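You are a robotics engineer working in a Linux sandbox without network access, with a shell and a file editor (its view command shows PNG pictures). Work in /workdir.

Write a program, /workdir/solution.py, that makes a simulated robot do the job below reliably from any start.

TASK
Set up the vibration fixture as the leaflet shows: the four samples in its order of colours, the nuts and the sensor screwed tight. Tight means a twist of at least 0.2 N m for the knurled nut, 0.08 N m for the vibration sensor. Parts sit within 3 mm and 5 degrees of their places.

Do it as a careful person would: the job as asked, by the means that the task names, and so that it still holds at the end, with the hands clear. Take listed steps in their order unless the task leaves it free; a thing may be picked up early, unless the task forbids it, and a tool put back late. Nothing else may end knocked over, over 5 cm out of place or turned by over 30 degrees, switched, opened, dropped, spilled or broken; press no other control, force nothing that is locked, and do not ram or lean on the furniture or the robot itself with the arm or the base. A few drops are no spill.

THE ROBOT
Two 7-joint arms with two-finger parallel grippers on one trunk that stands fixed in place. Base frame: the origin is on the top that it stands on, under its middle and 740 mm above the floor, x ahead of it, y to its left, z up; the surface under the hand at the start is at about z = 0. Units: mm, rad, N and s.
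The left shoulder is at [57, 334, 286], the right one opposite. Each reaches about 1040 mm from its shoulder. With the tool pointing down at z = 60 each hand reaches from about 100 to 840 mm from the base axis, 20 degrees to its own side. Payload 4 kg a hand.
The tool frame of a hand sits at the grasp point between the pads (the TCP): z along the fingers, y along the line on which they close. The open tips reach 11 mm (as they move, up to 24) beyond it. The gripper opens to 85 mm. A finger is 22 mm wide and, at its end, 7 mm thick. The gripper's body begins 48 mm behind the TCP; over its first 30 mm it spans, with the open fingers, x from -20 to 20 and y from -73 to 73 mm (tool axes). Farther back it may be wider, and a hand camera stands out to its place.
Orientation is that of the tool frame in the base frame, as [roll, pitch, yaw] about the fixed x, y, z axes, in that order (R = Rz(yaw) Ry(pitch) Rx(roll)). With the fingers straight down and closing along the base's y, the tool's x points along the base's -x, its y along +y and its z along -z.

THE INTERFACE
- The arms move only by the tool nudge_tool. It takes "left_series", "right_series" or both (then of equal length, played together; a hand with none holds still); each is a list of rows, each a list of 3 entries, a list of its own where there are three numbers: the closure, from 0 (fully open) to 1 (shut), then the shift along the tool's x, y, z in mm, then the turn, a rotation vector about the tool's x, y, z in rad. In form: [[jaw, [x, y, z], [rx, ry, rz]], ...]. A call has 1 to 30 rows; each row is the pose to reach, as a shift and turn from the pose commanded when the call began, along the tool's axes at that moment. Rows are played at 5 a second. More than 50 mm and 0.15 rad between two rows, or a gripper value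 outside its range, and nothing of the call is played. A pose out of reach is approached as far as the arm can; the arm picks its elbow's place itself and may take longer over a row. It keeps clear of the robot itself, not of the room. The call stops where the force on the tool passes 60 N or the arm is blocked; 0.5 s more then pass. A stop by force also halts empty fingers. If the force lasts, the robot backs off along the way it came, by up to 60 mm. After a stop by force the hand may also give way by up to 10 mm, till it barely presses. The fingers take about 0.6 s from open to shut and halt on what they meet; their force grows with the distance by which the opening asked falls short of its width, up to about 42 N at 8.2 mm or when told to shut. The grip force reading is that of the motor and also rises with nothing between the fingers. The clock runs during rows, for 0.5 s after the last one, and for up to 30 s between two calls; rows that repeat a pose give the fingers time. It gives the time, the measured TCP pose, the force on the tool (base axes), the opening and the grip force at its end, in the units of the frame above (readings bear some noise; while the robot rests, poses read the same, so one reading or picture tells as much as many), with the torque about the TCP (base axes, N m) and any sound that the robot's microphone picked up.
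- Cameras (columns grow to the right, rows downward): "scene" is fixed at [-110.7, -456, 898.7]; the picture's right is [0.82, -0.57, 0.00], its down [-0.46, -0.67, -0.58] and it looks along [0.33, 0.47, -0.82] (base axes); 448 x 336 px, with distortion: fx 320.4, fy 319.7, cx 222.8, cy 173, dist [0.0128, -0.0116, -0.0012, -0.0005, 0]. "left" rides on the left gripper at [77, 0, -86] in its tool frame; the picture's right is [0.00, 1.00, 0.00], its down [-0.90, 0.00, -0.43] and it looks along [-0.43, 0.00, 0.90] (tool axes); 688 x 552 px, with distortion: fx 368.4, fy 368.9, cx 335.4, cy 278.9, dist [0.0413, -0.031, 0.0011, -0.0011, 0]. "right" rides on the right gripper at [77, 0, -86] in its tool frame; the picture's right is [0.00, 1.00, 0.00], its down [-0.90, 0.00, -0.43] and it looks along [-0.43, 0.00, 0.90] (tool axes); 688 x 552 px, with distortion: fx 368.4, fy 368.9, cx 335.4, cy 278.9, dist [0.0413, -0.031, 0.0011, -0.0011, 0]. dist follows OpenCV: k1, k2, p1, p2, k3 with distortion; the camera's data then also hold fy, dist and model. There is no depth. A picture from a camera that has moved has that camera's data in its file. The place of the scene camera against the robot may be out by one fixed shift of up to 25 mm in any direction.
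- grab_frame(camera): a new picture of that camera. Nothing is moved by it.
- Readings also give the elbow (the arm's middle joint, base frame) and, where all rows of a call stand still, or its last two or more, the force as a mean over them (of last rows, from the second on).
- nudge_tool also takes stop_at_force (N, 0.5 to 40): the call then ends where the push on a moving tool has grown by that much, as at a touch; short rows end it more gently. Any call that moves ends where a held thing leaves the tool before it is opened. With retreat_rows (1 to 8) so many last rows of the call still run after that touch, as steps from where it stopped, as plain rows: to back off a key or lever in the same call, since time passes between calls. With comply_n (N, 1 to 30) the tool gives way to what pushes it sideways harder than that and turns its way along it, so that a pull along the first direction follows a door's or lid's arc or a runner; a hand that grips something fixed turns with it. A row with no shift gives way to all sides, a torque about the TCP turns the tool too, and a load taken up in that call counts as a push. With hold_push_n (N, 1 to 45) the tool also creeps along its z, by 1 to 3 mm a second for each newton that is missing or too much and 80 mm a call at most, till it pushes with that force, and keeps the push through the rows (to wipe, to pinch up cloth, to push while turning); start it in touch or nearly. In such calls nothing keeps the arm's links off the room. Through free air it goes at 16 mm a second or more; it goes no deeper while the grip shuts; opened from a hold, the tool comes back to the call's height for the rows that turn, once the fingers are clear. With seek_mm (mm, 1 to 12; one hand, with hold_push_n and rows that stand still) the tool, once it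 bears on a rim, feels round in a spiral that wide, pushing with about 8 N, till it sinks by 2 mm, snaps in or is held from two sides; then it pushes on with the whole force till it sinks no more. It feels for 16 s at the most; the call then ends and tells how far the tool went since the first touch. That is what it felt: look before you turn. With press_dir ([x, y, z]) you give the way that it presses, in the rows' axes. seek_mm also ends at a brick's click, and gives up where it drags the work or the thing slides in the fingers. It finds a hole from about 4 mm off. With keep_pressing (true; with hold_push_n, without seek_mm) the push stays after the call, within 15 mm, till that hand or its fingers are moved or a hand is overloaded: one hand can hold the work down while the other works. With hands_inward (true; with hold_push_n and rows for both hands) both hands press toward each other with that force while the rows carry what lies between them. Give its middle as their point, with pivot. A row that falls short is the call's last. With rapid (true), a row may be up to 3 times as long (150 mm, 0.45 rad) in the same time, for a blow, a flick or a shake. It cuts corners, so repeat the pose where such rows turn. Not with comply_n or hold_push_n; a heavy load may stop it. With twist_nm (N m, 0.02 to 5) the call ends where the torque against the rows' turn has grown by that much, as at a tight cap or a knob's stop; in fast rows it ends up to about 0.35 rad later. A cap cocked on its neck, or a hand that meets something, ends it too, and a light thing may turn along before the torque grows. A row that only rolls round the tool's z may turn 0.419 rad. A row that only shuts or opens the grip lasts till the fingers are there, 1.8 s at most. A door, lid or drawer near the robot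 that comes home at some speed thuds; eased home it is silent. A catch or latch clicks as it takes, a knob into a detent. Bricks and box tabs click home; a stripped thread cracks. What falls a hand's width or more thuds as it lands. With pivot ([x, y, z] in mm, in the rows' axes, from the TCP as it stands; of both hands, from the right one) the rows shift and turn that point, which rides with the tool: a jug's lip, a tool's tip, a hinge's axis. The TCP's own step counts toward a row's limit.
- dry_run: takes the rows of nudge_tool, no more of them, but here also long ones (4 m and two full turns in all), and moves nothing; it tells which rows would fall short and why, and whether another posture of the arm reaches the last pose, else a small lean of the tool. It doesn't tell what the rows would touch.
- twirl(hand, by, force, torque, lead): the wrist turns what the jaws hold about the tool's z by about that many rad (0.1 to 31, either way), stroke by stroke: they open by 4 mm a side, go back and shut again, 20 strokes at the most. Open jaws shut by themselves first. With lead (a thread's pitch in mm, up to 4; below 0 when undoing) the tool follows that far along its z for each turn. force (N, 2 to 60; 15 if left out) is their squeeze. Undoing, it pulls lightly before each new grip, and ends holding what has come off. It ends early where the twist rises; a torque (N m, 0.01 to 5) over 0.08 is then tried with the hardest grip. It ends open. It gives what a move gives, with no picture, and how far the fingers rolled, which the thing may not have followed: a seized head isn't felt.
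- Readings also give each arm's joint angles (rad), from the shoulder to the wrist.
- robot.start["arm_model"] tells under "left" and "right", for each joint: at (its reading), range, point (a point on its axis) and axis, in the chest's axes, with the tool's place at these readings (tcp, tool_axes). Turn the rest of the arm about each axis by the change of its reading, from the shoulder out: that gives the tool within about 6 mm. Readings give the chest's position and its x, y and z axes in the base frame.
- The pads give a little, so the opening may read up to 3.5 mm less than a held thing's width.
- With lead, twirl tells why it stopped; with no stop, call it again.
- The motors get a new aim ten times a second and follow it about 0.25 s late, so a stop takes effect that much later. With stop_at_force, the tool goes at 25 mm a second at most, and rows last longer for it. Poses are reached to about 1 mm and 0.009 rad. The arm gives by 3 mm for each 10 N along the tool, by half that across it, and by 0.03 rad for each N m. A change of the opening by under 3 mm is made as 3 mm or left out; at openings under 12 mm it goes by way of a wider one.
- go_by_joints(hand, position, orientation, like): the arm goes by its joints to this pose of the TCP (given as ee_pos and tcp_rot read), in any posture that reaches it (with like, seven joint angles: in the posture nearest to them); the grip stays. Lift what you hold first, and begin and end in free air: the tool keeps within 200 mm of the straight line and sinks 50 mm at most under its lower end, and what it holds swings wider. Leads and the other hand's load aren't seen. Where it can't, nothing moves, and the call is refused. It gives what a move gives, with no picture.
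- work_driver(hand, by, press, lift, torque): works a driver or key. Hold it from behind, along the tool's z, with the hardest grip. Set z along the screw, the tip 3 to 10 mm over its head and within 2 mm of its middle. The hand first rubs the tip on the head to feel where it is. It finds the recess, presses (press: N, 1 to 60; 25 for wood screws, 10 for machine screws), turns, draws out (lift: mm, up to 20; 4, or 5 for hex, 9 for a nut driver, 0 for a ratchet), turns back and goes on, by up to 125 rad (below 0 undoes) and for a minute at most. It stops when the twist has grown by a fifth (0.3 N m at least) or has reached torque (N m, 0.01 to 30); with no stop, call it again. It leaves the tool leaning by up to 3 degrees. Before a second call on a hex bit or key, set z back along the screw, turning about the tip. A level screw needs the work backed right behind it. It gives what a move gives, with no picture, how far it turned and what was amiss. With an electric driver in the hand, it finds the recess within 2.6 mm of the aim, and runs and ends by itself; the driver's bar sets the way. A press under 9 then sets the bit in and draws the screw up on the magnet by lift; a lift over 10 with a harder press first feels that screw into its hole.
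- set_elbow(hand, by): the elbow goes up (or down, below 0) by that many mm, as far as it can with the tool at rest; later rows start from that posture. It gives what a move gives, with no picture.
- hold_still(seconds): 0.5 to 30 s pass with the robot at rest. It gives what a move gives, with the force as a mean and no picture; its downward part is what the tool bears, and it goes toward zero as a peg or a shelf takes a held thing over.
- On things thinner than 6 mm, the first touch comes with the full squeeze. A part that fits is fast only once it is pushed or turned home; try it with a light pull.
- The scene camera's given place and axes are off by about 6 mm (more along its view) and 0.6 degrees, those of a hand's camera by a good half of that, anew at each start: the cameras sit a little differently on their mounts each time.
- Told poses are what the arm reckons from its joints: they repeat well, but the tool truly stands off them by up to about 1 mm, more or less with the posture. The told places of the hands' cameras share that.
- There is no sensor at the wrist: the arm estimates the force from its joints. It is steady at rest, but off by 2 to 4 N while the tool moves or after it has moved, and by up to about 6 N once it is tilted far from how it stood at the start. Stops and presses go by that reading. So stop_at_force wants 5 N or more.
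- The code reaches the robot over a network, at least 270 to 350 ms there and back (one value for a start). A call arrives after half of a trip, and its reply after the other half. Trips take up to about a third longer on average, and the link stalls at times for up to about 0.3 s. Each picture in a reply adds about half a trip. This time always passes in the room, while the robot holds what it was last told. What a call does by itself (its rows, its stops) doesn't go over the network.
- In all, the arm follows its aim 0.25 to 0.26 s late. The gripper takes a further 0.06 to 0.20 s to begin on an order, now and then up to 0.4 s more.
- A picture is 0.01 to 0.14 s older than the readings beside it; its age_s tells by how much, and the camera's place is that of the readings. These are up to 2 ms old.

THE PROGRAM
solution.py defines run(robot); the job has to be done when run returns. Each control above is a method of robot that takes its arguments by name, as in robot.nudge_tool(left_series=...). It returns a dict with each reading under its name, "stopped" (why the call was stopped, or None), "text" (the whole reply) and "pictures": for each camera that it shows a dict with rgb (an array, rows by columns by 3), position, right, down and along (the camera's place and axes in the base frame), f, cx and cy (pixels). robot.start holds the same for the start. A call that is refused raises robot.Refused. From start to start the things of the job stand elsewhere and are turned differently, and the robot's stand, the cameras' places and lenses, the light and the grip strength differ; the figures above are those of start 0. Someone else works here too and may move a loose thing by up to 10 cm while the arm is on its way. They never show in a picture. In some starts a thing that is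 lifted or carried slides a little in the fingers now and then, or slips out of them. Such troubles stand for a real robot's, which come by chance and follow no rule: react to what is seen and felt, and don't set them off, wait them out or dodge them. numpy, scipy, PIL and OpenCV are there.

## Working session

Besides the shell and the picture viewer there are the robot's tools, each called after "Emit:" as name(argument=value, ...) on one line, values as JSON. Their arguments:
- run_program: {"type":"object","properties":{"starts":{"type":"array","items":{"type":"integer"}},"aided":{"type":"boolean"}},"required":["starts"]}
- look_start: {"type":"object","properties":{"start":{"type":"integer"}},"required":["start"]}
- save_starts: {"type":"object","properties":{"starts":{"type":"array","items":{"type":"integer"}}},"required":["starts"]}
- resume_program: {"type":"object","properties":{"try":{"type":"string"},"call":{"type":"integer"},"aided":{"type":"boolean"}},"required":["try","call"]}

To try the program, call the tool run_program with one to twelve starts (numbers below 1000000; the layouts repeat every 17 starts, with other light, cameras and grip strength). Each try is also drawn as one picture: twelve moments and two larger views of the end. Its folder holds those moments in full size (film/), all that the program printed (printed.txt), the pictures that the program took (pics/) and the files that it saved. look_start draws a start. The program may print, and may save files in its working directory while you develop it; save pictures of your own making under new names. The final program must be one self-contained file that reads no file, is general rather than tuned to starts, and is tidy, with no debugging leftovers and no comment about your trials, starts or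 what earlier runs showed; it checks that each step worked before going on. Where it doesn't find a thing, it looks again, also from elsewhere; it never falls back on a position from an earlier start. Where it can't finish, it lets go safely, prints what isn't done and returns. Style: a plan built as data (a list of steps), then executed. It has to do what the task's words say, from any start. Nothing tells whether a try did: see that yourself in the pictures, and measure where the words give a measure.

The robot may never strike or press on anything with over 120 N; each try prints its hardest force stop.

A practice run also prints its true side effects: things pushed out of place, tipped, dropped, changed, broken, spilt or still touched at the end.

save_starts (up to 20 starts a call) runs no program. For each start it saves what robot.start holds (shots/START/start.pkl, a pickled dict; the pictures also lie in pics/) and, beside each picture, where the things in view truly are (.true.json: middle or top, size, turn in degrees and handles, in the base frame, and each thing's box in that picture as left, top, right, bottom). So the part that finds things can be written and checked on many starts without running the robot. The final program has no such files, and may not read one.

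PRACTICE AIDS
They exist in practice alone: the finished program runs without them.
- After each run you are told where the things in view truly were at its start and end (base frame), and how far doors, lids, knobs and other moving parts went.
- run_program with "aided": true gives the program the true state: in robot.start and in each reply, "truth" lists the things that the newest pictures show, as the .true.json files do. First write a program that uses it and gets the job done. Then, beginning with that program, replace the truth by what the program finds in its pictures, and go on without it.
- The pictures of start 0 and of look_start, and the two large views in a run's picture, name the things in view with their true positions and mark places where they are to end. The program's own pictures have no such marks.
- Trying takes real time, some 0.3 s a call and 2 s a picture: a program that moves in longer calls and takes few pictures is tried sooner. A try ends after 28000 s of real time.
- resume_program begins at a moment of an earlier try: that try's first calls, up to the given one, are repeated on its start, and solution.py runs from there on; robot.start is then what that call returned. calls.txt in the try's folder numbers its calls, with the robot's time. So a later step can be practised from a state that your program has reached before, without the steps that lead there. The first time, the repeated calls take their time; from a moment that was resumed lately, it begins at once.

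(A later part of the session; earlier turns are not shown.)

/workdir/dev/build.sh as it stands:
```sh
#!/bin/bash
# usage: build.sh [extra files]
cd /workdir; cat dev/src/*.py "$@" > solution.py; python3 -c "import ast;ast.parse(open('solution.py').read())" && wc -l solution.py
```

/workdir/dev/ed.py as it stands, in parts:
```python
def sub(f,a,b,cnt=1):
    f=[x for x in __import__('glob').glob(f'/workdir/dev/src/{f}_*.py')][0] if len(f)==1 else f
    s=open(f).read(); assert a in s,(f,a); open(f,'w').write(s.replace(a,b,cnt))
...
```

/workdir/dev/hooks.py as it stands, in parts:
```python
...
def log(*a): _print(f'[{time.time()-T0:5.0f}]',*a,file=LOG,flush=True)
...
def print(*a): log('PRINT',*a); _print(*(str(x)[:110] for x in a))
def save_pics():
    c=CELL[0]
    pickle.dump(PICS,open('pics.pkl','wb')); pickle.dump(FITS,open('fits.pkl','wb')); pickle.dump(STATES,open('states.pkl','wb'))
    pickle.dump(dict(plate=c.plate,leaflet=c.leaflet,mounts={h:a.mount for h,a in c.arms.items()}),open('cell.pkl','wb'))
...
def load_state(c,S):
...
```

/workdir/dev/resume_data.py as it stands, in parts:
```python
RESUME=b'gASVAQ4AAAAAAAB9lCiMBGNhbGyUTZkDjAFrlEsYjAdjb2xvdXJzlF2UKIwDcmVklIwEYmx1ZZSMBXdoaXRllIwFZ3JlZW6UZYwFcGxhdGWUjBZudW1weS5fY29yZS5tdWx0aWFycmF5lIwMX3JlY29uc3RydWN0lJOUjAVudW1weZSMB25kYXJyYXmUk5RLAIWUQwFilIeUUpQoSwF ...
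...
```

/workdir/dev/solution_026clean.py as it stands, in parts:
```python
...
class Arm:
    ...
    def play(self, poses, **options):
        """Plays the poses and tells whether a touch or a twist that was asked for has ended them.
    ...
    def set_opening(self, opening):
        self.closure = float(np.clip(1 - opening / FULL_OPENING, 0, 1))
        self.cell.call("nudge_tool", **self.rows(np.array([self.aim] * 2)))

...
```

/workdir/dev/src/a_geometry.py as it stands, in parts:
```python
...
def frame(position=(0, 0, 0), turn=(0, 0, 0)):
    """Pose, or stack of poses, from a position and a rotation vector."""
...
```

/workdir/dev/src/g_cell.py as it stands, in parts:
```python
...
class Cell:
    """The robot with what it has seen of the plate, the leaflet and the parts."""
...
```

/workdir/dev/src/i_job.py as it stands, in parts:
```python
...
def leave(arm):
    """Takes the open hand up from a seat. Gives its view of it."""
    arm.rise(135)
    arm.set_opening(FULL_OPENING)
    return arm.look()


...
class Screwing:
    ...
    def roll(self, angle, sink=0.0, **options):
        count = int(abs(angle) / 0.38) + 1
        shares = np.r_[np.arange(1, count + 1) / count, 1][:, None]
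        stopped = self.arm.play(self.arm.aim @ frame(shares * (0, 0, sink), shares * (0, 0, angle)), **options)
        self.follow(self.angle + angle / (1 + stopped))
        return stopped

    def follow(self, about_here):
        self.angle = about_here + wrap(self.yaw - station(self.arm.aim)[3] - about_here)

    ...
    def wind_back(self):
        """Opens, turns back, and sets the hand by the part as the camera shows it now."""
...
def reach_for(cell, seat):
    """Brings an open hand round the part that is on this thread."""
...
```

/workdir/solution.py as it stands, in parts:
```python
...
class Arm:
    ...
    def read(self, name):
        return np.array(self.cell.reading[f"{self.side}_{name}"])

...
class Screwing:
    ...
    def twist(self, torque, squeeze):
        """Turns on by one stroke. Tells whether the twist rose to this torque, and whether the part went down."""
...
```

```bash
cd /workdir && cat > dev/x_slip.py <<'E'

def run(robot):
    c=Cell(robot); CELL[0]=c
    try:
        colours,steps,k0=load_state(c,pickle.loads(base64.b64decode(RESUME)))
        for _,seat in steps[20:23]:
            h=reach_for(c,seat); h.wind_back(); arm=h.arm
            for grip,ths in ((0,(0.03,0.05,0.07,0.09,0.12,0.15)),(1,(0.16,0.19,0.22,0.25,0.28,0.31,0.34))):
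                out=''
                for th in ths:
                    out+=f' {th}:'
                    for rep in range(3):
                        if h.angle>h.last-1.3:
                            arm.set_opening(35); h.roll(h.first-h.angle); h.roll(0.1)
                        arm.set_opening(0 if grip else 35)
                        st=arm.play(arm.aim@frame((0,0,0),np.arange(1,9)[:,None]*(0,0,0.1)),twist_nm=th); h.follow(h.angle+0.4)
                        out+='T' if st else '-'
                        if grip: arm.set_opening(35)
                log('CURVE',arm.side,'grip' if grip else 'free',out)
            arm.set_opening(35); leave(arm)
    except Exception as e:
        log(traceback.format_exc()); print('FAIL',TAG_[0],repr(e))
    finally: save_pics()
E
dev/build.sh dev/hooks.py dev/resume_data.py dev/x_slip.py
```

```text
2440 solution.py
```

Emit:
resume_program(try="031_start107", call=921, aided=true)

```text
start 107: the program ran to its end; ended at 2917 s after 388 calls; force stops 0; side effects: none; picture: runs/033_start107/film.png
truly, at the start (base frame, mm): vee saddle middle [189.0, 212.0, 10.0], turned 178.0 degrees; clamp bar middle [320.0, 346.0, 6.0], turned -1.0 degrees; vee saddle middle [271.0, 285.0, 10.0], turned -1.0 degrees; clamp bar middle [228.0, 445.0, 6.0], turned -165.0 degrees; red mated pair middle [277.0, -201.0, 13.0], turned -16.0 degrees; blue mated pair middle [33.0, -177.0, 13.0], turned -40.0 degrees; white mated pair middle [482.0, -281.0, 13.0], turned -176.0 degrees; green mated pair middle [382.0, -395.0, 13.0], turned -72.0 degrees; sensor block middle [405.0, 137.0, 14.0], turned 154.0 degrees; lot tag middle [390.0, -300.0, 31.0], turned -80.0 degrees; knurled nut middle [406.0, -91.0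, 8.0], turned 107.0 degrees; knurled nut middle [77.0, -25.0, 8.0], turned -82.0 degrees; knurled nut middle [116.0, 36.0, 8.0], turned 28.0 degrees; knurled nut middle [253.0, -315.0, 8.0], turned 115.0 degrees; vibration sensor middle [137.0, -263.0, 9.0], turned 55.0 degrees; leaflet middle [559.0, 65.0, 133.0], turned -89.0 degrees
truly, at the end (base frame, mm): vee saddle middle [332.0, 51.0, 28.0], turned 90.0 degrees; clamp bar middle [332.0, 51.0, 55.0], turned 90.0 degrees; vee saddle middle [268.0, 51.0, 28.0], turned -90.0 degrees; clamp bar middle [267.0, 50.0, 55.0], turned 90.0 degrees; red mated pair middle [300.0, 114.0, 40.0], turned 90.0 degrees; blue mated pair middle [301.0, 72.0, 40.0], turned 90.0 degrees; white mated pair middle [300.0, 30.0, 40.0], turned 90.0 degrees; green mated pair middle [301.0, -12.0, 40.0], turned -90.0 degrees; sensor block middle [405.0, 137.0, 14.0], turned 154.0 degrees; lot tag middle [390.0, -300.0, 31.0], turned -80.0 degrees; knurled nut middle [332.0, 146.0, 69.0], turned 64.0 degrees; knurled nut middle [268.0, -46.0, 69.0], turned -116.0 degrees; knurled nut middle [332.0, -46.0, 69.0], turned 0.0 degrees; knurled nut middle [268.0, 146.0, 69.0], turned 62.0 degrees; vibration sensor middle [137.0, -263.0, 9.0], turned 55.0 degrees; leaflet middle [559.0, 65.0, 133.0], turned -89.0 degrees
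```

```bash
cd /workdir && grep -E "CURVE|Trace|Error" runs/033_start107/log.txt
```

```text
[ 3185] CURVE left free  0.03:TTT 0.05:--T 0.07:--- 0.09:T-- 0.12:--- 0.15:---
[ 3487] CURVE left grip  0.16:TTT 0.19:TTT 0.22:TT- 0.25:-TT 0.28:TT- 0.31:T-T 0.34:---
[ 3558] CURVE left free  0.03:TTT 0.05:-TT 0.07:T-- 0.09:-TT 0.12:-T- 0.15:---
[ 3904] CURVE left grip  0.16:TTT 0.19:TTT 0.22:TT- 0.25:T-T 0.28:T-T 0.31:--- 0.34:---
[ 3979] CURVE left free  0.03:TTT 0.05:TT- 0.07:-TT 0.09:--T 0.12:-T- 0.15:---
[ 4297] CURVE left grip  0.16:TTT 0.19:TTT 0.22:--T 0.25:TTT 0.28:T-T 0.31:-T- 0.34:-T-
```

```bash
cd /workdir && cat > dev/t6.py <<'E'
import pickle,glob,numpy as np,re,sys
for f in sorted(glob.glob('/workdir/runs/031*/pics.pkl')+glob.glob('/workdir/runs/023_start*/pics.pkl')+glob.glob('/workdir/runs/025_start[134]/pics.pkl')+glob.glob('/workdir/runs/022_start1[123]/pics.pkl')):
    P=pickle.load(open(f,'rb')); d=pickle.load(open(f.replace('pics','cell'),'rb')); run=f.split('/')[-2]
    F=np.median([p['reading'][p['hand']+'_finger_force'] for p in P if p['hand']!='scene' and 19<p['reading'][p['hand']+'_grip_width']<28 and p['reading'][p['hand']+'_finger_force']>15])
    off=0 if run.startswith('031') else -4
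    rows=[]
    for j,(u,v,z,k0,k1) in enumerate([(32,96,51,12,20),(-32,96,51,13,21),(32,-96,51,14,22),(-32,-96,51,15,23),(-86,45,37,25,26)]):
        c=(d['plate']@[u,v,z,1])[:3]; name='nut' if j<4 else 'vibration'; y0=None; Y={}
        for p in P:
            if not p['tag']: continue
            k=int(p['tag'].split()[0])-off
            t=[t for t in p['truth'] or [] if name in t['name'] and np.linalg.norm((np.array(t['centre'])-c)[:2])<6]
            if t:
                if k==k0 and t[0]['centre'][2]>c[2]+(11.5 if j<4 else 8.5): y0=t[0]['yaw']
                Y[k]=t[0]['yaw']
        if y0 is None or k1 not in Y: rows.append('   ?   '); continue
        a=lambda k:f"{(y0-Y[k])%360:3.0f}" if k in Y else '  ?'
        rows.append(f"{a(k1-4) if j<4 else a(k0)}>{a(k1)}")
    print(run.ljust(13),f'{F:.0f}',' | '.join(rows))
E
python3 dev/t6.py
```

```text
022_start11   38  24> 72 |  62> 89 | 319> 55 | 351> 71 | 286>359
022_start12   24 353> 66 |  53> 89 | 332> 39 | 324> 61 | 169>359
022_start13   34   5> 62 |  48> 90 | 357> 49 | 333> 70 | 154>359
023_start12   24  35> 55 |  67> 81 |   1> 53 | 352> 66 | 165>358
023_start14   26  24> 60 |  57> 88 | 345> 44 | 322> 64 | 354>359
023_start40   39  15> 71 |  73> 98 |   7> 60 | 343> 78 | 299>359
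023_start42   45  18> 74 |  67> 88 | 322> 66 | 347> 93 |  99>  0Traceback (most recent call last):
  File "/workdir/dev/t6.py", line 11, in <module>
    k=int(p['tag'].split()[0])-off
      ~~~^^^^^^^^^^^^^^^^^^^^^
ValueError: invalid literal for int() with base 10: 'view'
```

```bash
cd /workdir; ls; ls dev dev/src; cat dev/build.sh; wc -l dev/src/*; grep -n "def tighten" -A60 dev/src/i_job.py
```

```text
dev
pics
runs
shots
solution.py
start0
dev:
base.py
build.sh
cal0.pkl
cal0.py
ed.py
ev_bars.py
ev_drops.py
ev_empty.py
ev_nuts.py
ev_plan.py
ev_plate.py
ev_samples.py
ev_samples2.py
ev_spot.py
ev_tight.py
g0.py
heap.py
heap_lib.py
hooks.py
lefts.png
lib.py
lint.py
m1.png
m2.png
m3.png
mont.py
nut_cases.pkl
resume.py
resume_data.py
scenes.png
sf.py
sf2.py
solution_024.py
solution_026clean.py
src
src_013b
src_016
src_023
src_026
t.py
t2.py
t3.py
t4.py
t5.py
t6.py
t7.py
t8.py
tab.py
tl.py
x_bias.py
x_heap.py
x_onplate.py
x_rare.py
x_slip.py
x_steps.py
x_survey.py
x_tip.py

dev/src:
a_geometry.py
b_body.py
c_shapes.py
d_vision.py
e_arm.py
f_parts.py
g_cell.py
h_handling.py
i_job.py
#!/bin/bash
# usage: build.sh [extra files]
cd /workdir; cat dev/src/*.py "$@" > solution.py; python3 -c "import ast;ast.parse(open('solution.py').read())" && wc -l solution.py
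   185 dev/src/a_geometry.py
   133 dev/src/b_body.py
   158 dev/src/c_shapes.py
   409 dev/src/d_vision.py
   287 dev/src/e_arm.py
   176 dev/src/f_parts.py
   286 dev/src/g_cell.py
   298 dev/src/h_handling.py
   383 dev/src/i_job.py
  2315 total
297:def tighten(cell, seat):
298-    """The arm feels a twist only roughly, so the part has to stand well over its torque twice without going down.
299-    Each time that the hardest grip has left it where it was, a smaller margin will do."""
300-    hand, stood, idle = reach_for(cell, seat), 0, 0
301-    hand.wind_back()
302-    for _ in range(12):
303-        rose, sank = hand.twist(max(1.25 * seat.torque + 0.08 - 0.02 * idle, seat.torque + 0.03), squeeze=45)
304-        stood, idle = (rose, 0) if sank else (stood + rose, idle + 1)
305-        if stood >= 2 and hand.height < 1:
306-            return leave(hand.arm)
307-    raise Trouble(f"the {seat.kind} does not come tight on its seat")
308-
309-
310-# ---------------------------------------------------------------------------------------------
311-# The job
312-# ---------------------------------------------------------------------------------------------
313-
314-TRIES = 14
315-
316-
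317-def plan(colours):
318-    """The leaflet's steps, each an action and the seat that it is about. A bar rocks on the samples and
319-    squeezes them out if it is clamped alone, so all nuts are run down, and all are snug, before any is tightened."""
320-    rows = (STUD_U, -STUD_U)
321-    saddles = [Seat("saddle", shift(u, 0, 10) @ ASIDE, STUD_TOP) for u in rows]
322-    samples = [Seat(f"{colour} sample", shift(0.4, v, 22.7), 22, guided=False) for colour, v in zip(colours, VEES)]
323-    bars = [Seat("bar", shift(u, 0, 37.7) @ ASIDE, STUD_TOP - 31.7) for u in rows]
324-    nuts = [Seat("nut", shift(u, v, 51.0), STUD_TOP - 43.5, pitch=1.25, torque=0.2) for u, v in STUDS]
325-    block_seat = Seat("block", shift(*BLOCK_AT, 10) @ ASIDE, 12)
326-    sensor_seat = Seat("sensor", shift(*BLOCK_AT, 32.6), 7.4, pitch=0.8, torque=0.08, base=block_seat)
327-    tag_seat = Seat("tag", shift(*SLOT_AT, 22.5) @ ASIDE, 15)
328-    return [*((put_in, seat) for seat in saddles + samples + bars),
329-            *((true_up, seat) for seat in samples),
330-            *((action, seat) for action in (screw_on, snug, tighten) for seat in nuts),
331-            (put_in, block_seat), (screw_on, sensor_seat), (tighten, sensor_seat), (put_in, tag_seat)]
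332-
333-
334-def get_bearings(cell):
335-    """Finds the plate, calibrates the cameras, reads the leaflet and finds the parts. Gives the colours' order."""
336-    for arm in cell.arms.values():
337-        arm.rise(385)
338-    views = cell.find_plate()
339-    cell.find_leaflet(views)
340-    for arm in sorted(cell.arms.values(), key=lambda arm: arm.parked):
341-        views += cell.calibrate_camera(arm)
342-    colours = cell.read_leaflet(views)
343-    cell.search(cell.table_points(), 440, views)
344-    return colours
345-
346-
347-def persist(cell, action, *arguments):
348-    """Does something, clearing up and starting it anew after each mishap."""
349-    for attempt in range(TRIES):
350-        try:
351-            if attempt:
352-                recover(cell)
353-            return action(cell, *arguments)
354-        except Trouble as trouble:
355-            print(f"Mishap: {trouble}")
356-    raise Trouble(f"{TRIES} tries have failed")
357-
```

```bash
cd /workdir; cat dev/src/i_job.py
```

```text
# ---------------------------------------------------------------------------------------------
# Fitting parts
# ---------------------------------------------------------------------------------------------

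@dataclass(eq=False)
class Seat:
    """A part's place on the fixture."""
    kind: str
    pose: np.ndarray            # in the plate's frame
    depth: float                # how far above its place the part first meets the fixture
    pitch: float = 0.0          # of its thread
    torque: float = 0.0
    guided: bool = True         # whether the fixture holds the part all round
    base: "Seat" = None         # the part that it sits on, if that is a better guide than the plate
    part: Part = None

    def way(self, tool):
        """The poses that the tool goes through, from the seat outwards."""
        turned_on = [tool @ about(z=angle) for angle in (1.6, 0.8) if self.pitch]
        return [*turned_on, tool, shift(z=self.depth + 20) @ tool]


def seat_in(view, seat):
    """The seat's pose as this very picture shows it."""
    arm, cell = view.arm, view.arm.cell
    screens = [] if arm.load is None else placed(view.tool @ arm.hold, arm.load.shape.boxes)
    base = seat.base and seat.base.part
    plate, support = fit_edges([view], PLATE, cell.plate, (1.2, 1.2, 0.6, 0.003, 0.003, 0.008), cell.plate[:3, :3],
                               screens + cell.part_boxes())
    plate = plate if support > 0.4 else cell.plate
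    if base:
        pose, support = fit_edges([view], base.shape, plate @ seat.base.pose, (0.4, 0.4, 0.1, 0, 0, 0.02),
                                  screens=screens + cell.part_boxes(but=[base]))
        plate = pose @ inv(seat.base.pose) if support > 0.4 else plate
    return plate @ seat.pose


def offset_from_seat(view, seat, guess, spread):
    """Finds the seat's part near `guess`, a pose relative to the seat. Gives the seat's pose and that offset."""
    cell, home = view.arm.cell, seat_in(view, seat)
    pose, support = fit_edges([view], seat.part.shape, home @ guess, spread, home[:3, :3],
                              cell.screens() + cell.part_boxes(but=[seat.part]))
    if support < 0.4:
        raise Trouble(f"the {seat.kind} can't be seen in its place")
    return home, inv(home) @ pose


def line_up(arm, seat, like):
    """Brings the held part just over its seat. Gives the tool's pose with the part at home."""
    for attempt in range(4):
        home = seat_in(look_at_load(arm), seat) @ like @ inv(arm.hold)
        distance, angle = gap(arm.hold, arm.grip.hold)
        if distance > arm.load.slack or angle > 0.2:
            raise Trouble(f"the {seat.kind} has slid in the fingers")
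        error = (origin(home) - origin(arm.aim))[:2]
        arm.line(shift(z=seat.depth + 3) @ home, step=8.0)
        if attempt and norm(error) < 1:
            break
    return home


def bring(cell, seat):
    """Brings a part to just over the seat. Gives the arm, and the turn of the part that it counts on."""
    arm = fetch(cell, seat)
    like = at_seat(arm, arm.load, seat)[arm.grip].like
    arm.travel(*seat.way(cell.plate @ seat.pose @ like @ inv(arm.hold))[::-1])
    return arm, like


def leave(arm):
    """Takes the open hand up from a seat. Gives its view of it."""
    arm.rise(135)
    arm.set_opening(FULL_OPENING)
    return arm.look()


def is_seated(cell, seat, views):
    """Tells whether the part is at its seat, if need be after more looks. If it is not, it counts as lost."""
    part = seat.part
    guess = inv(cell.plate @ seat.pose) @ part.pose
    for index in range(3):
        if index == len(views):
            views.append(cell.view_of(origin(part.pose), 200, unlike=views))
        with suppress(Trouble):
            view = views[index]
            home, offset = offset_from_seat(view, seat, guess, (1.5, 1.5, 0.7, 0.01, 0.01, 0.01))
            sight = view.sight(origin(part.pose)[2], cell.screens() + cell.part_boxes(but=[part]))
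            distance, angle = gap(guess, offset)
            if distance < 2.8 and angle < 0.08 and match(view, sight, part.shape, home @ offset, 1, 0.5)[0] > 0.2:
                part.fitted = True
                return True
    part.lose()
    seat.part = None
    return False


def already_there(cell, seat):
    """After a mishap the part may be at its seat all the same, even if it was dropped just over it."""
    home = cell.plate @ seat.pose @ shift(z=seat.depth if seat.pitch else 0)
    for part in cell.lost():
        if part.name == seat.kind and part.last_seen is not None and norm((part.last_seen - origin(home))[:2]) < 40:
            seat.part, part.pose = part, home
            break
    return seat.part is not None and is_seated(cell, seat, [])


def sits_true(arm, seat, like):
    """With the held part on its seat, its height is known, and so the camera tells well where it is."""
    view = arm.look()
    home = seat_in(view, seat) @ like
    pose, support = fit_edges([view], arm.load.shape, home, (2.5, 0.5, 0.1, 0.004, 0.01, 0.008), home[:3, :3])
    if support > 0.4:
        arm.hold = inv(view.tool) @ pose
    return support > 0.4 and gap(home, pose)[0] < 1.7


def goes_home(arm, seat, like, feel):
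    """Lowers the held part onto its seat, if so asked feeling for the way in, and tells whether it is at home.
    If the hand stops a little short, the part may have slid down in the fingers unseen."""
    home = line_up(arm, seat, like)
    arm.line(shift(z=seat.depth - 3) @ home, shift(z=-2.5) @ home, step=3.0, stop_at_force=TOUCH)
    if feel and seat.guided and origin(arm.tool)[2] - origin(home)[2] >= 4:
        arm.feel_for_hole()
    short = origin(arm.tool)[2] - origin(home)[2]
    if seat.guided and short < 4 or short < min(seat.depth - 4, 11) and sits_true(arm, seat, like):
        return True
    arm.line(shift(z=seat.depth + 8) @ home, step=5.0, stop_at_force=15)
    return False


def put_in(cell, seat):
    if already_there(cell, seat):
        return
    arm, like = bring(cell, seat)
    if not any(goes_home(arm, seat, like, feel=attempt > 0) for attempt in range(5)):
        raise Trouble(f"the {seat.kind} does not go home")
    seat.part = arm.load
    let_go(arm, arm.grip.width + 5)
    seat.part.pose = cell.plate @ seat.pose @ like
    if not is_seated(cell, seat, [leave(arm)]):
        raise Trouble(f"the {seat.kind} is not in its place")


def go_over(cell, seat, height, margin):
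    """Brings a hand, opened by this margin, over the part that is so high above its seat.
    Gives the arm and the grip's pose."""
    found = {arm: at_seat(arm, seat.part, seat) for arm in cell.arms.values()}
    _, arm, grip, _ = cheapest(found, found)
    if arm is None:
        raise NoWay(f"no hand can get at the {seat.kind}")
    tool = cell.plate @ seat.pose @ shift(z=height) @ found[arm][grip].like @ inv(grip.hold)
    arm.travel(shift(z=seat.depth + 27) @ tool, tool)
    arm.set_opening(grip.width + margin)
    return arm, tool


def true_up(cell, seat):
    """Slides a sample back along its vees if something has knocked it out of place."""
    guess, views = inv(cell.plate @ seat.pose) @ seat.part.pose, []
    for _ in range(3):
        views.append(cell.view_of(origin(seat.part.pose), 200, unlike=views))
        home, offset = offset_from_seat(views[-1], seat, guess, (4, 0.3, 0.3, 0, 0, 0))
        error = home[:3, 0] * origin(offset)[0]
        if norm(error) < 1.8:
            return
        arm, tool = go_over(cell, seat, height=0, margin=5)
        opening, start, end = arm.opening, shift(*error / 2) @ tool, shift(*-error / 2) @ tool
        if not arm.line(shift(z=30) @ start, start, step=4.0, stop_at_force=TOUCH + 3):
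            arm.set_opening(0)
            arm.line(end, step=2.0, stop_at_force=20)
            arm.set_opening(opening)
        leave(arm)
    raise Trouble(f"the {seat.kind} does not stay in its place")


# ---------------------------------------------------------------------------------------------
# Screwing
# ---------------------------------------------------------------------------------------------

class Screwing:
    """A hand at a threaded part. Heights are above the seat; angles count clockwise from the hand's first pose."""

    def __init__(self, arm, seat, part, home, height):
        self.arm, self.seat, self.height, self.angle = arm, seat, height, 0.0
        self.axis, self.hold = origin(home), next(grip for grip in part.grips if grip.fits)
        self.yaw = station(arm.aim)[3]
        angles = np.arange(-22, 23) * 0.2
        tools = np.array([self.tool(angle, 0) for angle in angles])
        centres, radii = hand_balls(self.hold.width + 9)
        around = [other for other in arm.cell.parts if other.fitted] + [part]
        things = arm.cell.walls() + arm.cell.part_boxes(but=around) + arm.robot_around(at_rest=False)
        rolls = np.unwrap(postures(arm.side, tools)[0][:, len(SWIVELS) // 2, 6])
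        rolls += arm.read("joint angles")[6] - rolls[22]
        barred = angles[(clearance(apply(tools, centres), radii, things) < 6) | (np.abs(rolls) > 2.3)]
        self.last = min(barred[barred > 0], default=4.6) - 0.2
        self.first = max(max(barred[barred < 0], default=-4.6) + 0.2, self.last - 4.2)

    def tool(self, angle, height):
        above = height + origin(inv(self.hold.hold))[2]
        return shift(*self.axis) @ shift(z=above) @ pointing_down(self.yaw - angle)

    def roll(self, angle, sink=0.0, **options):
        count = int(abs(angle) / 0.38) + 1
        shares = np.r_[np.arange(1, count + 1) / count, 1][:, None]
        stopped = self.arm.play(self.arm.aim @ frame(shares * (0, 0, sink), shares * (0, 0, angle)), **options)
        self.follow(self.angle + angle / (1 + stopped))
        return stopped

    def follow(self, about_here):
        self.angle = about_here + wrap(self.yaw - station(self.arm.aim)[3] - about_here)

    def measure(self):
        home, offset = offset_from_seat(self.arm.look(), self.seat, shift(z=self.height), (0.1, 0.1, 1.5, 0, 0, 0))
        self.axis, self.height = origin(home), origin(offset)[2]
        self.seat.part.pose = self.arm.cell.plate @ self.seat.pose @ shift(z=self.height)

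    def wind_back(self):
        """Opens, turns back, and sets the hand by the part as the camera shows it now."""
        self.arm.set_opening(self.hold.width + 9)
        self.roll(self.first - self.angle)
        self.arm.ease_elbow()
        self.measure()
        if gap(self.arm.aim, self.tool(self.angle, self.height))[0] > 0.7:
            self.arm.line(self.tool(self.angle, self.height))

    def run_down(self, gap_left):
        stopped = False
        for _ in range(20):
            self.wind_back()
            if self.height < (2.5 if stopped else gap_left + 0.2):
                return
            sink = min(self.height - gap_left, (self.last - self.angle) * self.seat.pitch / (2 * PI))
            self.arm.set_opening(self.hold.width - 3)
            stopped = self.roll(2 * PI * sink / self.seat.pitch, sink, twist_nm=0.5)
            self.height -= sink
        raise Trouble(f"the {self.seat.kind} does not run down its thread")

    def twist(self, torque, squeeze):
        """Turns on by one stroke. Tells whether the twist rose to this torque, and whether the part went down."""
        before = self.height
        reply = self.arm.skill("twirl", by=min(self.last - self.first, 3.0), force=squeeze, torque=torque,
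                               lead=self.seat.pitch)
        self.follow(self.first + 1.5)
        self.wind_back()
        return "torque asked" in reply["text"], before - self.height > 0.25 * self.seat.pitch


def start_thread(cell, seat):
    arm, like = bring(cell, seat)
    for attempt in range(4):
        home = line_up(arm, seat, like)
        arm.line(shift(z=seat.depth - 5) @ home, step=1.5, stop_at_force=TOUCH)
        if attempt % 2:
            arm.feel_for_hole()
        hand = Screwing(arm, seat, arm.load, home @ arm.hold, seat.depth)
        hand.roll(hand.last, hold_push_n=TOUCH)
        hand.height = origin(arm.tool)[2] - origin(home)[2]
        if hand.height < seat.depth - 1.8 or arm.line(shift(z=10) @ arm.aim, step=1.5, stop_at_force=TOUCH + 3):
            seat.part = arm.load
            let_go(arm, arm.grip.width + 9)
            seat.part.pose = cell.plate @ seat.pose @ shift(z=hand.height)
            return hand
        hand.roll(-hand.angle)
    raise Trouble(f"the {seat.kind} does not take its thread")


def reach_for(cell, seat):
    """Brings an open hand round the part that is on this thread."""
    height = origin(inv(cell.plate @ seat.pose) @ seat.part.pose)[2]
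    arm, _ = go_over(cell, seat, height, margin=12)
    hand = Screwing(arm, seat, seat.part, cell.plate @ seat.pose, height)
    hand.measure()
    if arm.line(hand.tool(0, hand.height + 20), hand.tool(0, hand.height), step=5.0, stop_at_force=TOUCH + 3):
        raise Trouble(f"the fingers met something on their way to the {seat.kind}")
    return hand


def screw_on(cell, seat):
    """Starts the part on its thread and runs it down to just short of its seat."""
    hand = reach_for(cell, seat) if already_there(cell, seat) else start_thread(cell, seat)
    hand.run_down(0.6)
    seat.part.fitted = True
    leave(hand.arm)


def snug(cell, seat):
    """Turns the part on till a light grip slips on it."""
    hand = reach_for(cell, seat)
    hand.wind_back()
    for _ in range(6):
        _, sank = hand.twist(0.08, squeeze=9)
        if not sank:
            return leave(hand.arm)
    raise Trouble(f"the {seat.kind} does not come to bear")


def tighten(cell, seat):
    """The arm feels a twist only roughly, so the part has to stand well over its torque twice without going down.
    Each time that the hardest grip has left it where it was, a smaller margin will do."""
    hand, stood, idle = reach_for(cell, seat), 0, 0
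    hand.wind_back()
    for _ in range(12):
        rose, sank = hand.twist(max(1.25 * seat.torque + 0.08 - 0.02 * idle, seat.torque + 0.03), squeeze=45)
        stood, idle = (rose, 0) if sank else (stood + rose, idle + 1)
        if stood >= 2 and hand.height < 1:
            return leave(hand.arm)
    raise Trouble(f"the {seat.kind} does not come tight on its seat")


# ---------------------------------------------------------------------------------------------
# The job
# ---------------------------------------------------------------------------------------------

TRIES = 14


def plan(colours):
    """The leaflet's steps, each an action and the seat that it is about. A bar rocks on the samples and
    squeezes them out if it is clamped alone, so all nuts are run down, and all are snug, before any is tightened."""
    rows = (STUD_U, -STUD_U)
    saddles = [Seat("saddle", shift(u, 0, 10) @ ASIDE, STUD_TOP) for u in rows]
    samples = [Seat(f"{colour} sample", shift(0.4, v, 22.7), 22, guided=False) for colour, v in zip(colours, VEES)]
    bars = [Seat("bar", shift(u, 0, 37.7) @ ASIDE, STUD_TOP - 31.7) for u in rows]
    nuts = [Seat("nut", shift(u, v, 51.0), STUD_TOP - 43.5, pitch=1.25, torque=0.2) for u, v in STUDS]
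    block_seat = Seat("block", shift(*BLOCK_AT, 10) @ ASIDE, 12)
    sensor_seat = Seat("sensor", shift(*BLOCK_AT, 32.6), 7.4, pitch=0.8, torque=0.08, base=block_seat)
    tag_seat = Seat("tag", shift(*SLOT_AT, 22.5) @ ASIDE, 15)
    return [*((put_in, seat) for seat in saddles + samples + bars),
            *((true_up, seat) for seat in samples),
            *((action, seat) for action in (screw_on, snug, tighten) for seat in nuts),
            (put_in, block_seat), (screw_on, sensor_seat), (tighten, sensor_seat), (put_in, tag_seat)]


def get_bearings(cell):
    """Finds the plate, calibrates the cameras, reads the leaflet and finds the parts. Gives the colours' order."""
    for arm in cell.arms.values():
        arm.rise(385)
    views = cell.find_plate()
    cell.find_leaflet(views)
    for arm in sorted(cell.arms.values(), key=lambda arm: arm.parked):
        views += cell.calibrate_camera(arm)
    colours = cell.read_leaflet(views)
    cell.search(cell.table_points(), 440, views)
    return colours


def persist(cell, action, *arguments):
    """Does something, clearing up and starting it anew after each mishap."""
    for attempt in range(TRIES):
        try:
            if attempt:
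                recover(cell)
            return action(cell, *arguments)
        except Trouble as trouble:
            print(f"Mishap: {trouble}")
    raise Trouble(f"{TRIES} tries have failed")


def stand_clear(cell):
    """Lets go of whatever is held and takes the hands away."""
    with suppress(Trouble):
        recover(cell)
    for arm in cell.arms.values():
        with suppress(Trouble):
            if arm.load is not None:
                arm.line(shift(z=-origin(arm.aim)[2]) @ arm.aim, step=5.0, stop_at_force=TOUCH)
                let_go(arm, arm.opening + 8)
                back_off(arm)
            arm.park()


def run(robot):
    cell, steps = Cell(robot), None
    try:
        steps = plan(persist(cell, get_bearings))
        while steps:
            persist(cell, *steps[0])
            steps.pop(0)
        print("The fixture is set up.")
    except Trouble as trouble:
        left = "everything" if steps is None else ", ".join(f"{action.__name__} {seat.kind}" for action, seat in steps)
        print(f"Given up, as {trouble}. Not done: {left}.")
    stand_clear(cell)
```

```bash
cd /workdir; cat dev/t6.py; cat dev/ed.py; ls runs | tail -15
```

```text
import pickle,glob,numpy as np,re,sys
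for f in sorted(glob.glob('/workdir/runs/031*/pics.pkl')+glob.glob('/workdir/runs/023_start*/pics.pkl')+glob.glob('/workdir/runs/025_start[134]/pics.pkl')+glob.glob('/workdir/runs/022_start1[123]/pics.pkl')):
    P=pickle.load(open(f,'rb')); d=pickle.load(open(f.replace('pics','cell'),'rb')); run=f.split('/')[-2]
    F=np.median([p['reading'][p['hand']+'_finger_force'] for p in P if p['hand']!='scene' and 19<p['reading'][p['hand']+'_grip_width']<28 and p['reading'][p['hand']+'_finger_force']>15])
    off=0 if run.startswith('031') else -4
    rows=[]
    for j,(u,v,z,k0,k1) in enumerate([(32,96,51,12,20),(-32,96,51,13,21),(32,-96,51,14,22),(-32,-96,51,15,23),(-86,45,37,25,26)]):
        c=(d['plate']@[u,v,z,1])[:3]; name='nut' if j<4 else 'vibration'; y0=None; Y={}
        for p in P:
            if not p['tag']: continue
            k=int(p['tag'].split()[0])-off
            t=[t for t in p['truth'] or [] if name in t['name'] and np.linalg.norm((np.array(t['centre'])-c)[:2])<6]
            if t:
                if k==k0 and t[0]['centre'][2]>c[2]+(11.5 if j<4 else 8.5): y0=t[0]['yaw']
                Y[k]=t[0]['yaw']
        if y0 is None or k1 not in Y: rows.append('   ?   '); continue
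        a=lambda k:f"{(y0-Y[k])%360:3.0f}" if k in Y else '  ?'
        rows.append(f"{a(k1-4) if j<4 else a(k0)}>{a(k1)}")
    print(run.ljust(13),f'{F:.0f}',' | '.join(rows))
def sub(f,a,b,cnt=1):
    f=[x for x in __import__('glob').glob(f'/workdir/dev/src/{f}_*.py')][0] if len(f)==1 else f
    s=open(f).read(); assert a in s,(f,a); open(f,'w').write(s.replace(a,b,cnt))
def between(f,a,b,new):
    f=[x for x in __import__('glob').glob(f'/workdir/dev/src/{f}_*.py')][0] if len(f)==1 else f
    s=open(f).read(); i=s.index(a); j=s.index(b,i+1) if b else len(s); open(f,'w').write(s[:i]+new+s[j:])
027_start1
027_start6
028_start5
029_start6
030_start9
031_start105
031_start107
031_start109
031_start111
031_start112
031_start113
031_start115
031_start117
032_start107
033_start107
```

```bash
cd /workdir; python3 - <<'E'
exec(open('dev/ed.py').read())
sub('i',"""    for _ in range(12):
        rose, sank = hand.twist(max(1.25 * seat.torque + 0.08 - 0.02 * idle, seat.torque + 0.03), squeeze=45)""","""    for _ in range(14):
        rose, sank = hand.twist(max(1.25 * seat.torque + 0.08 - 0.02 * idle, seat.torque + 0.01), squeeze=45)""")
E
dev/build.sh; python3 dev/lint.py; cp solution.py dev/solution_034.py
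```

```text
2315 solution.py
used once: ['__post_init__']
undefined: set()
long: [] blank runs: 0
```

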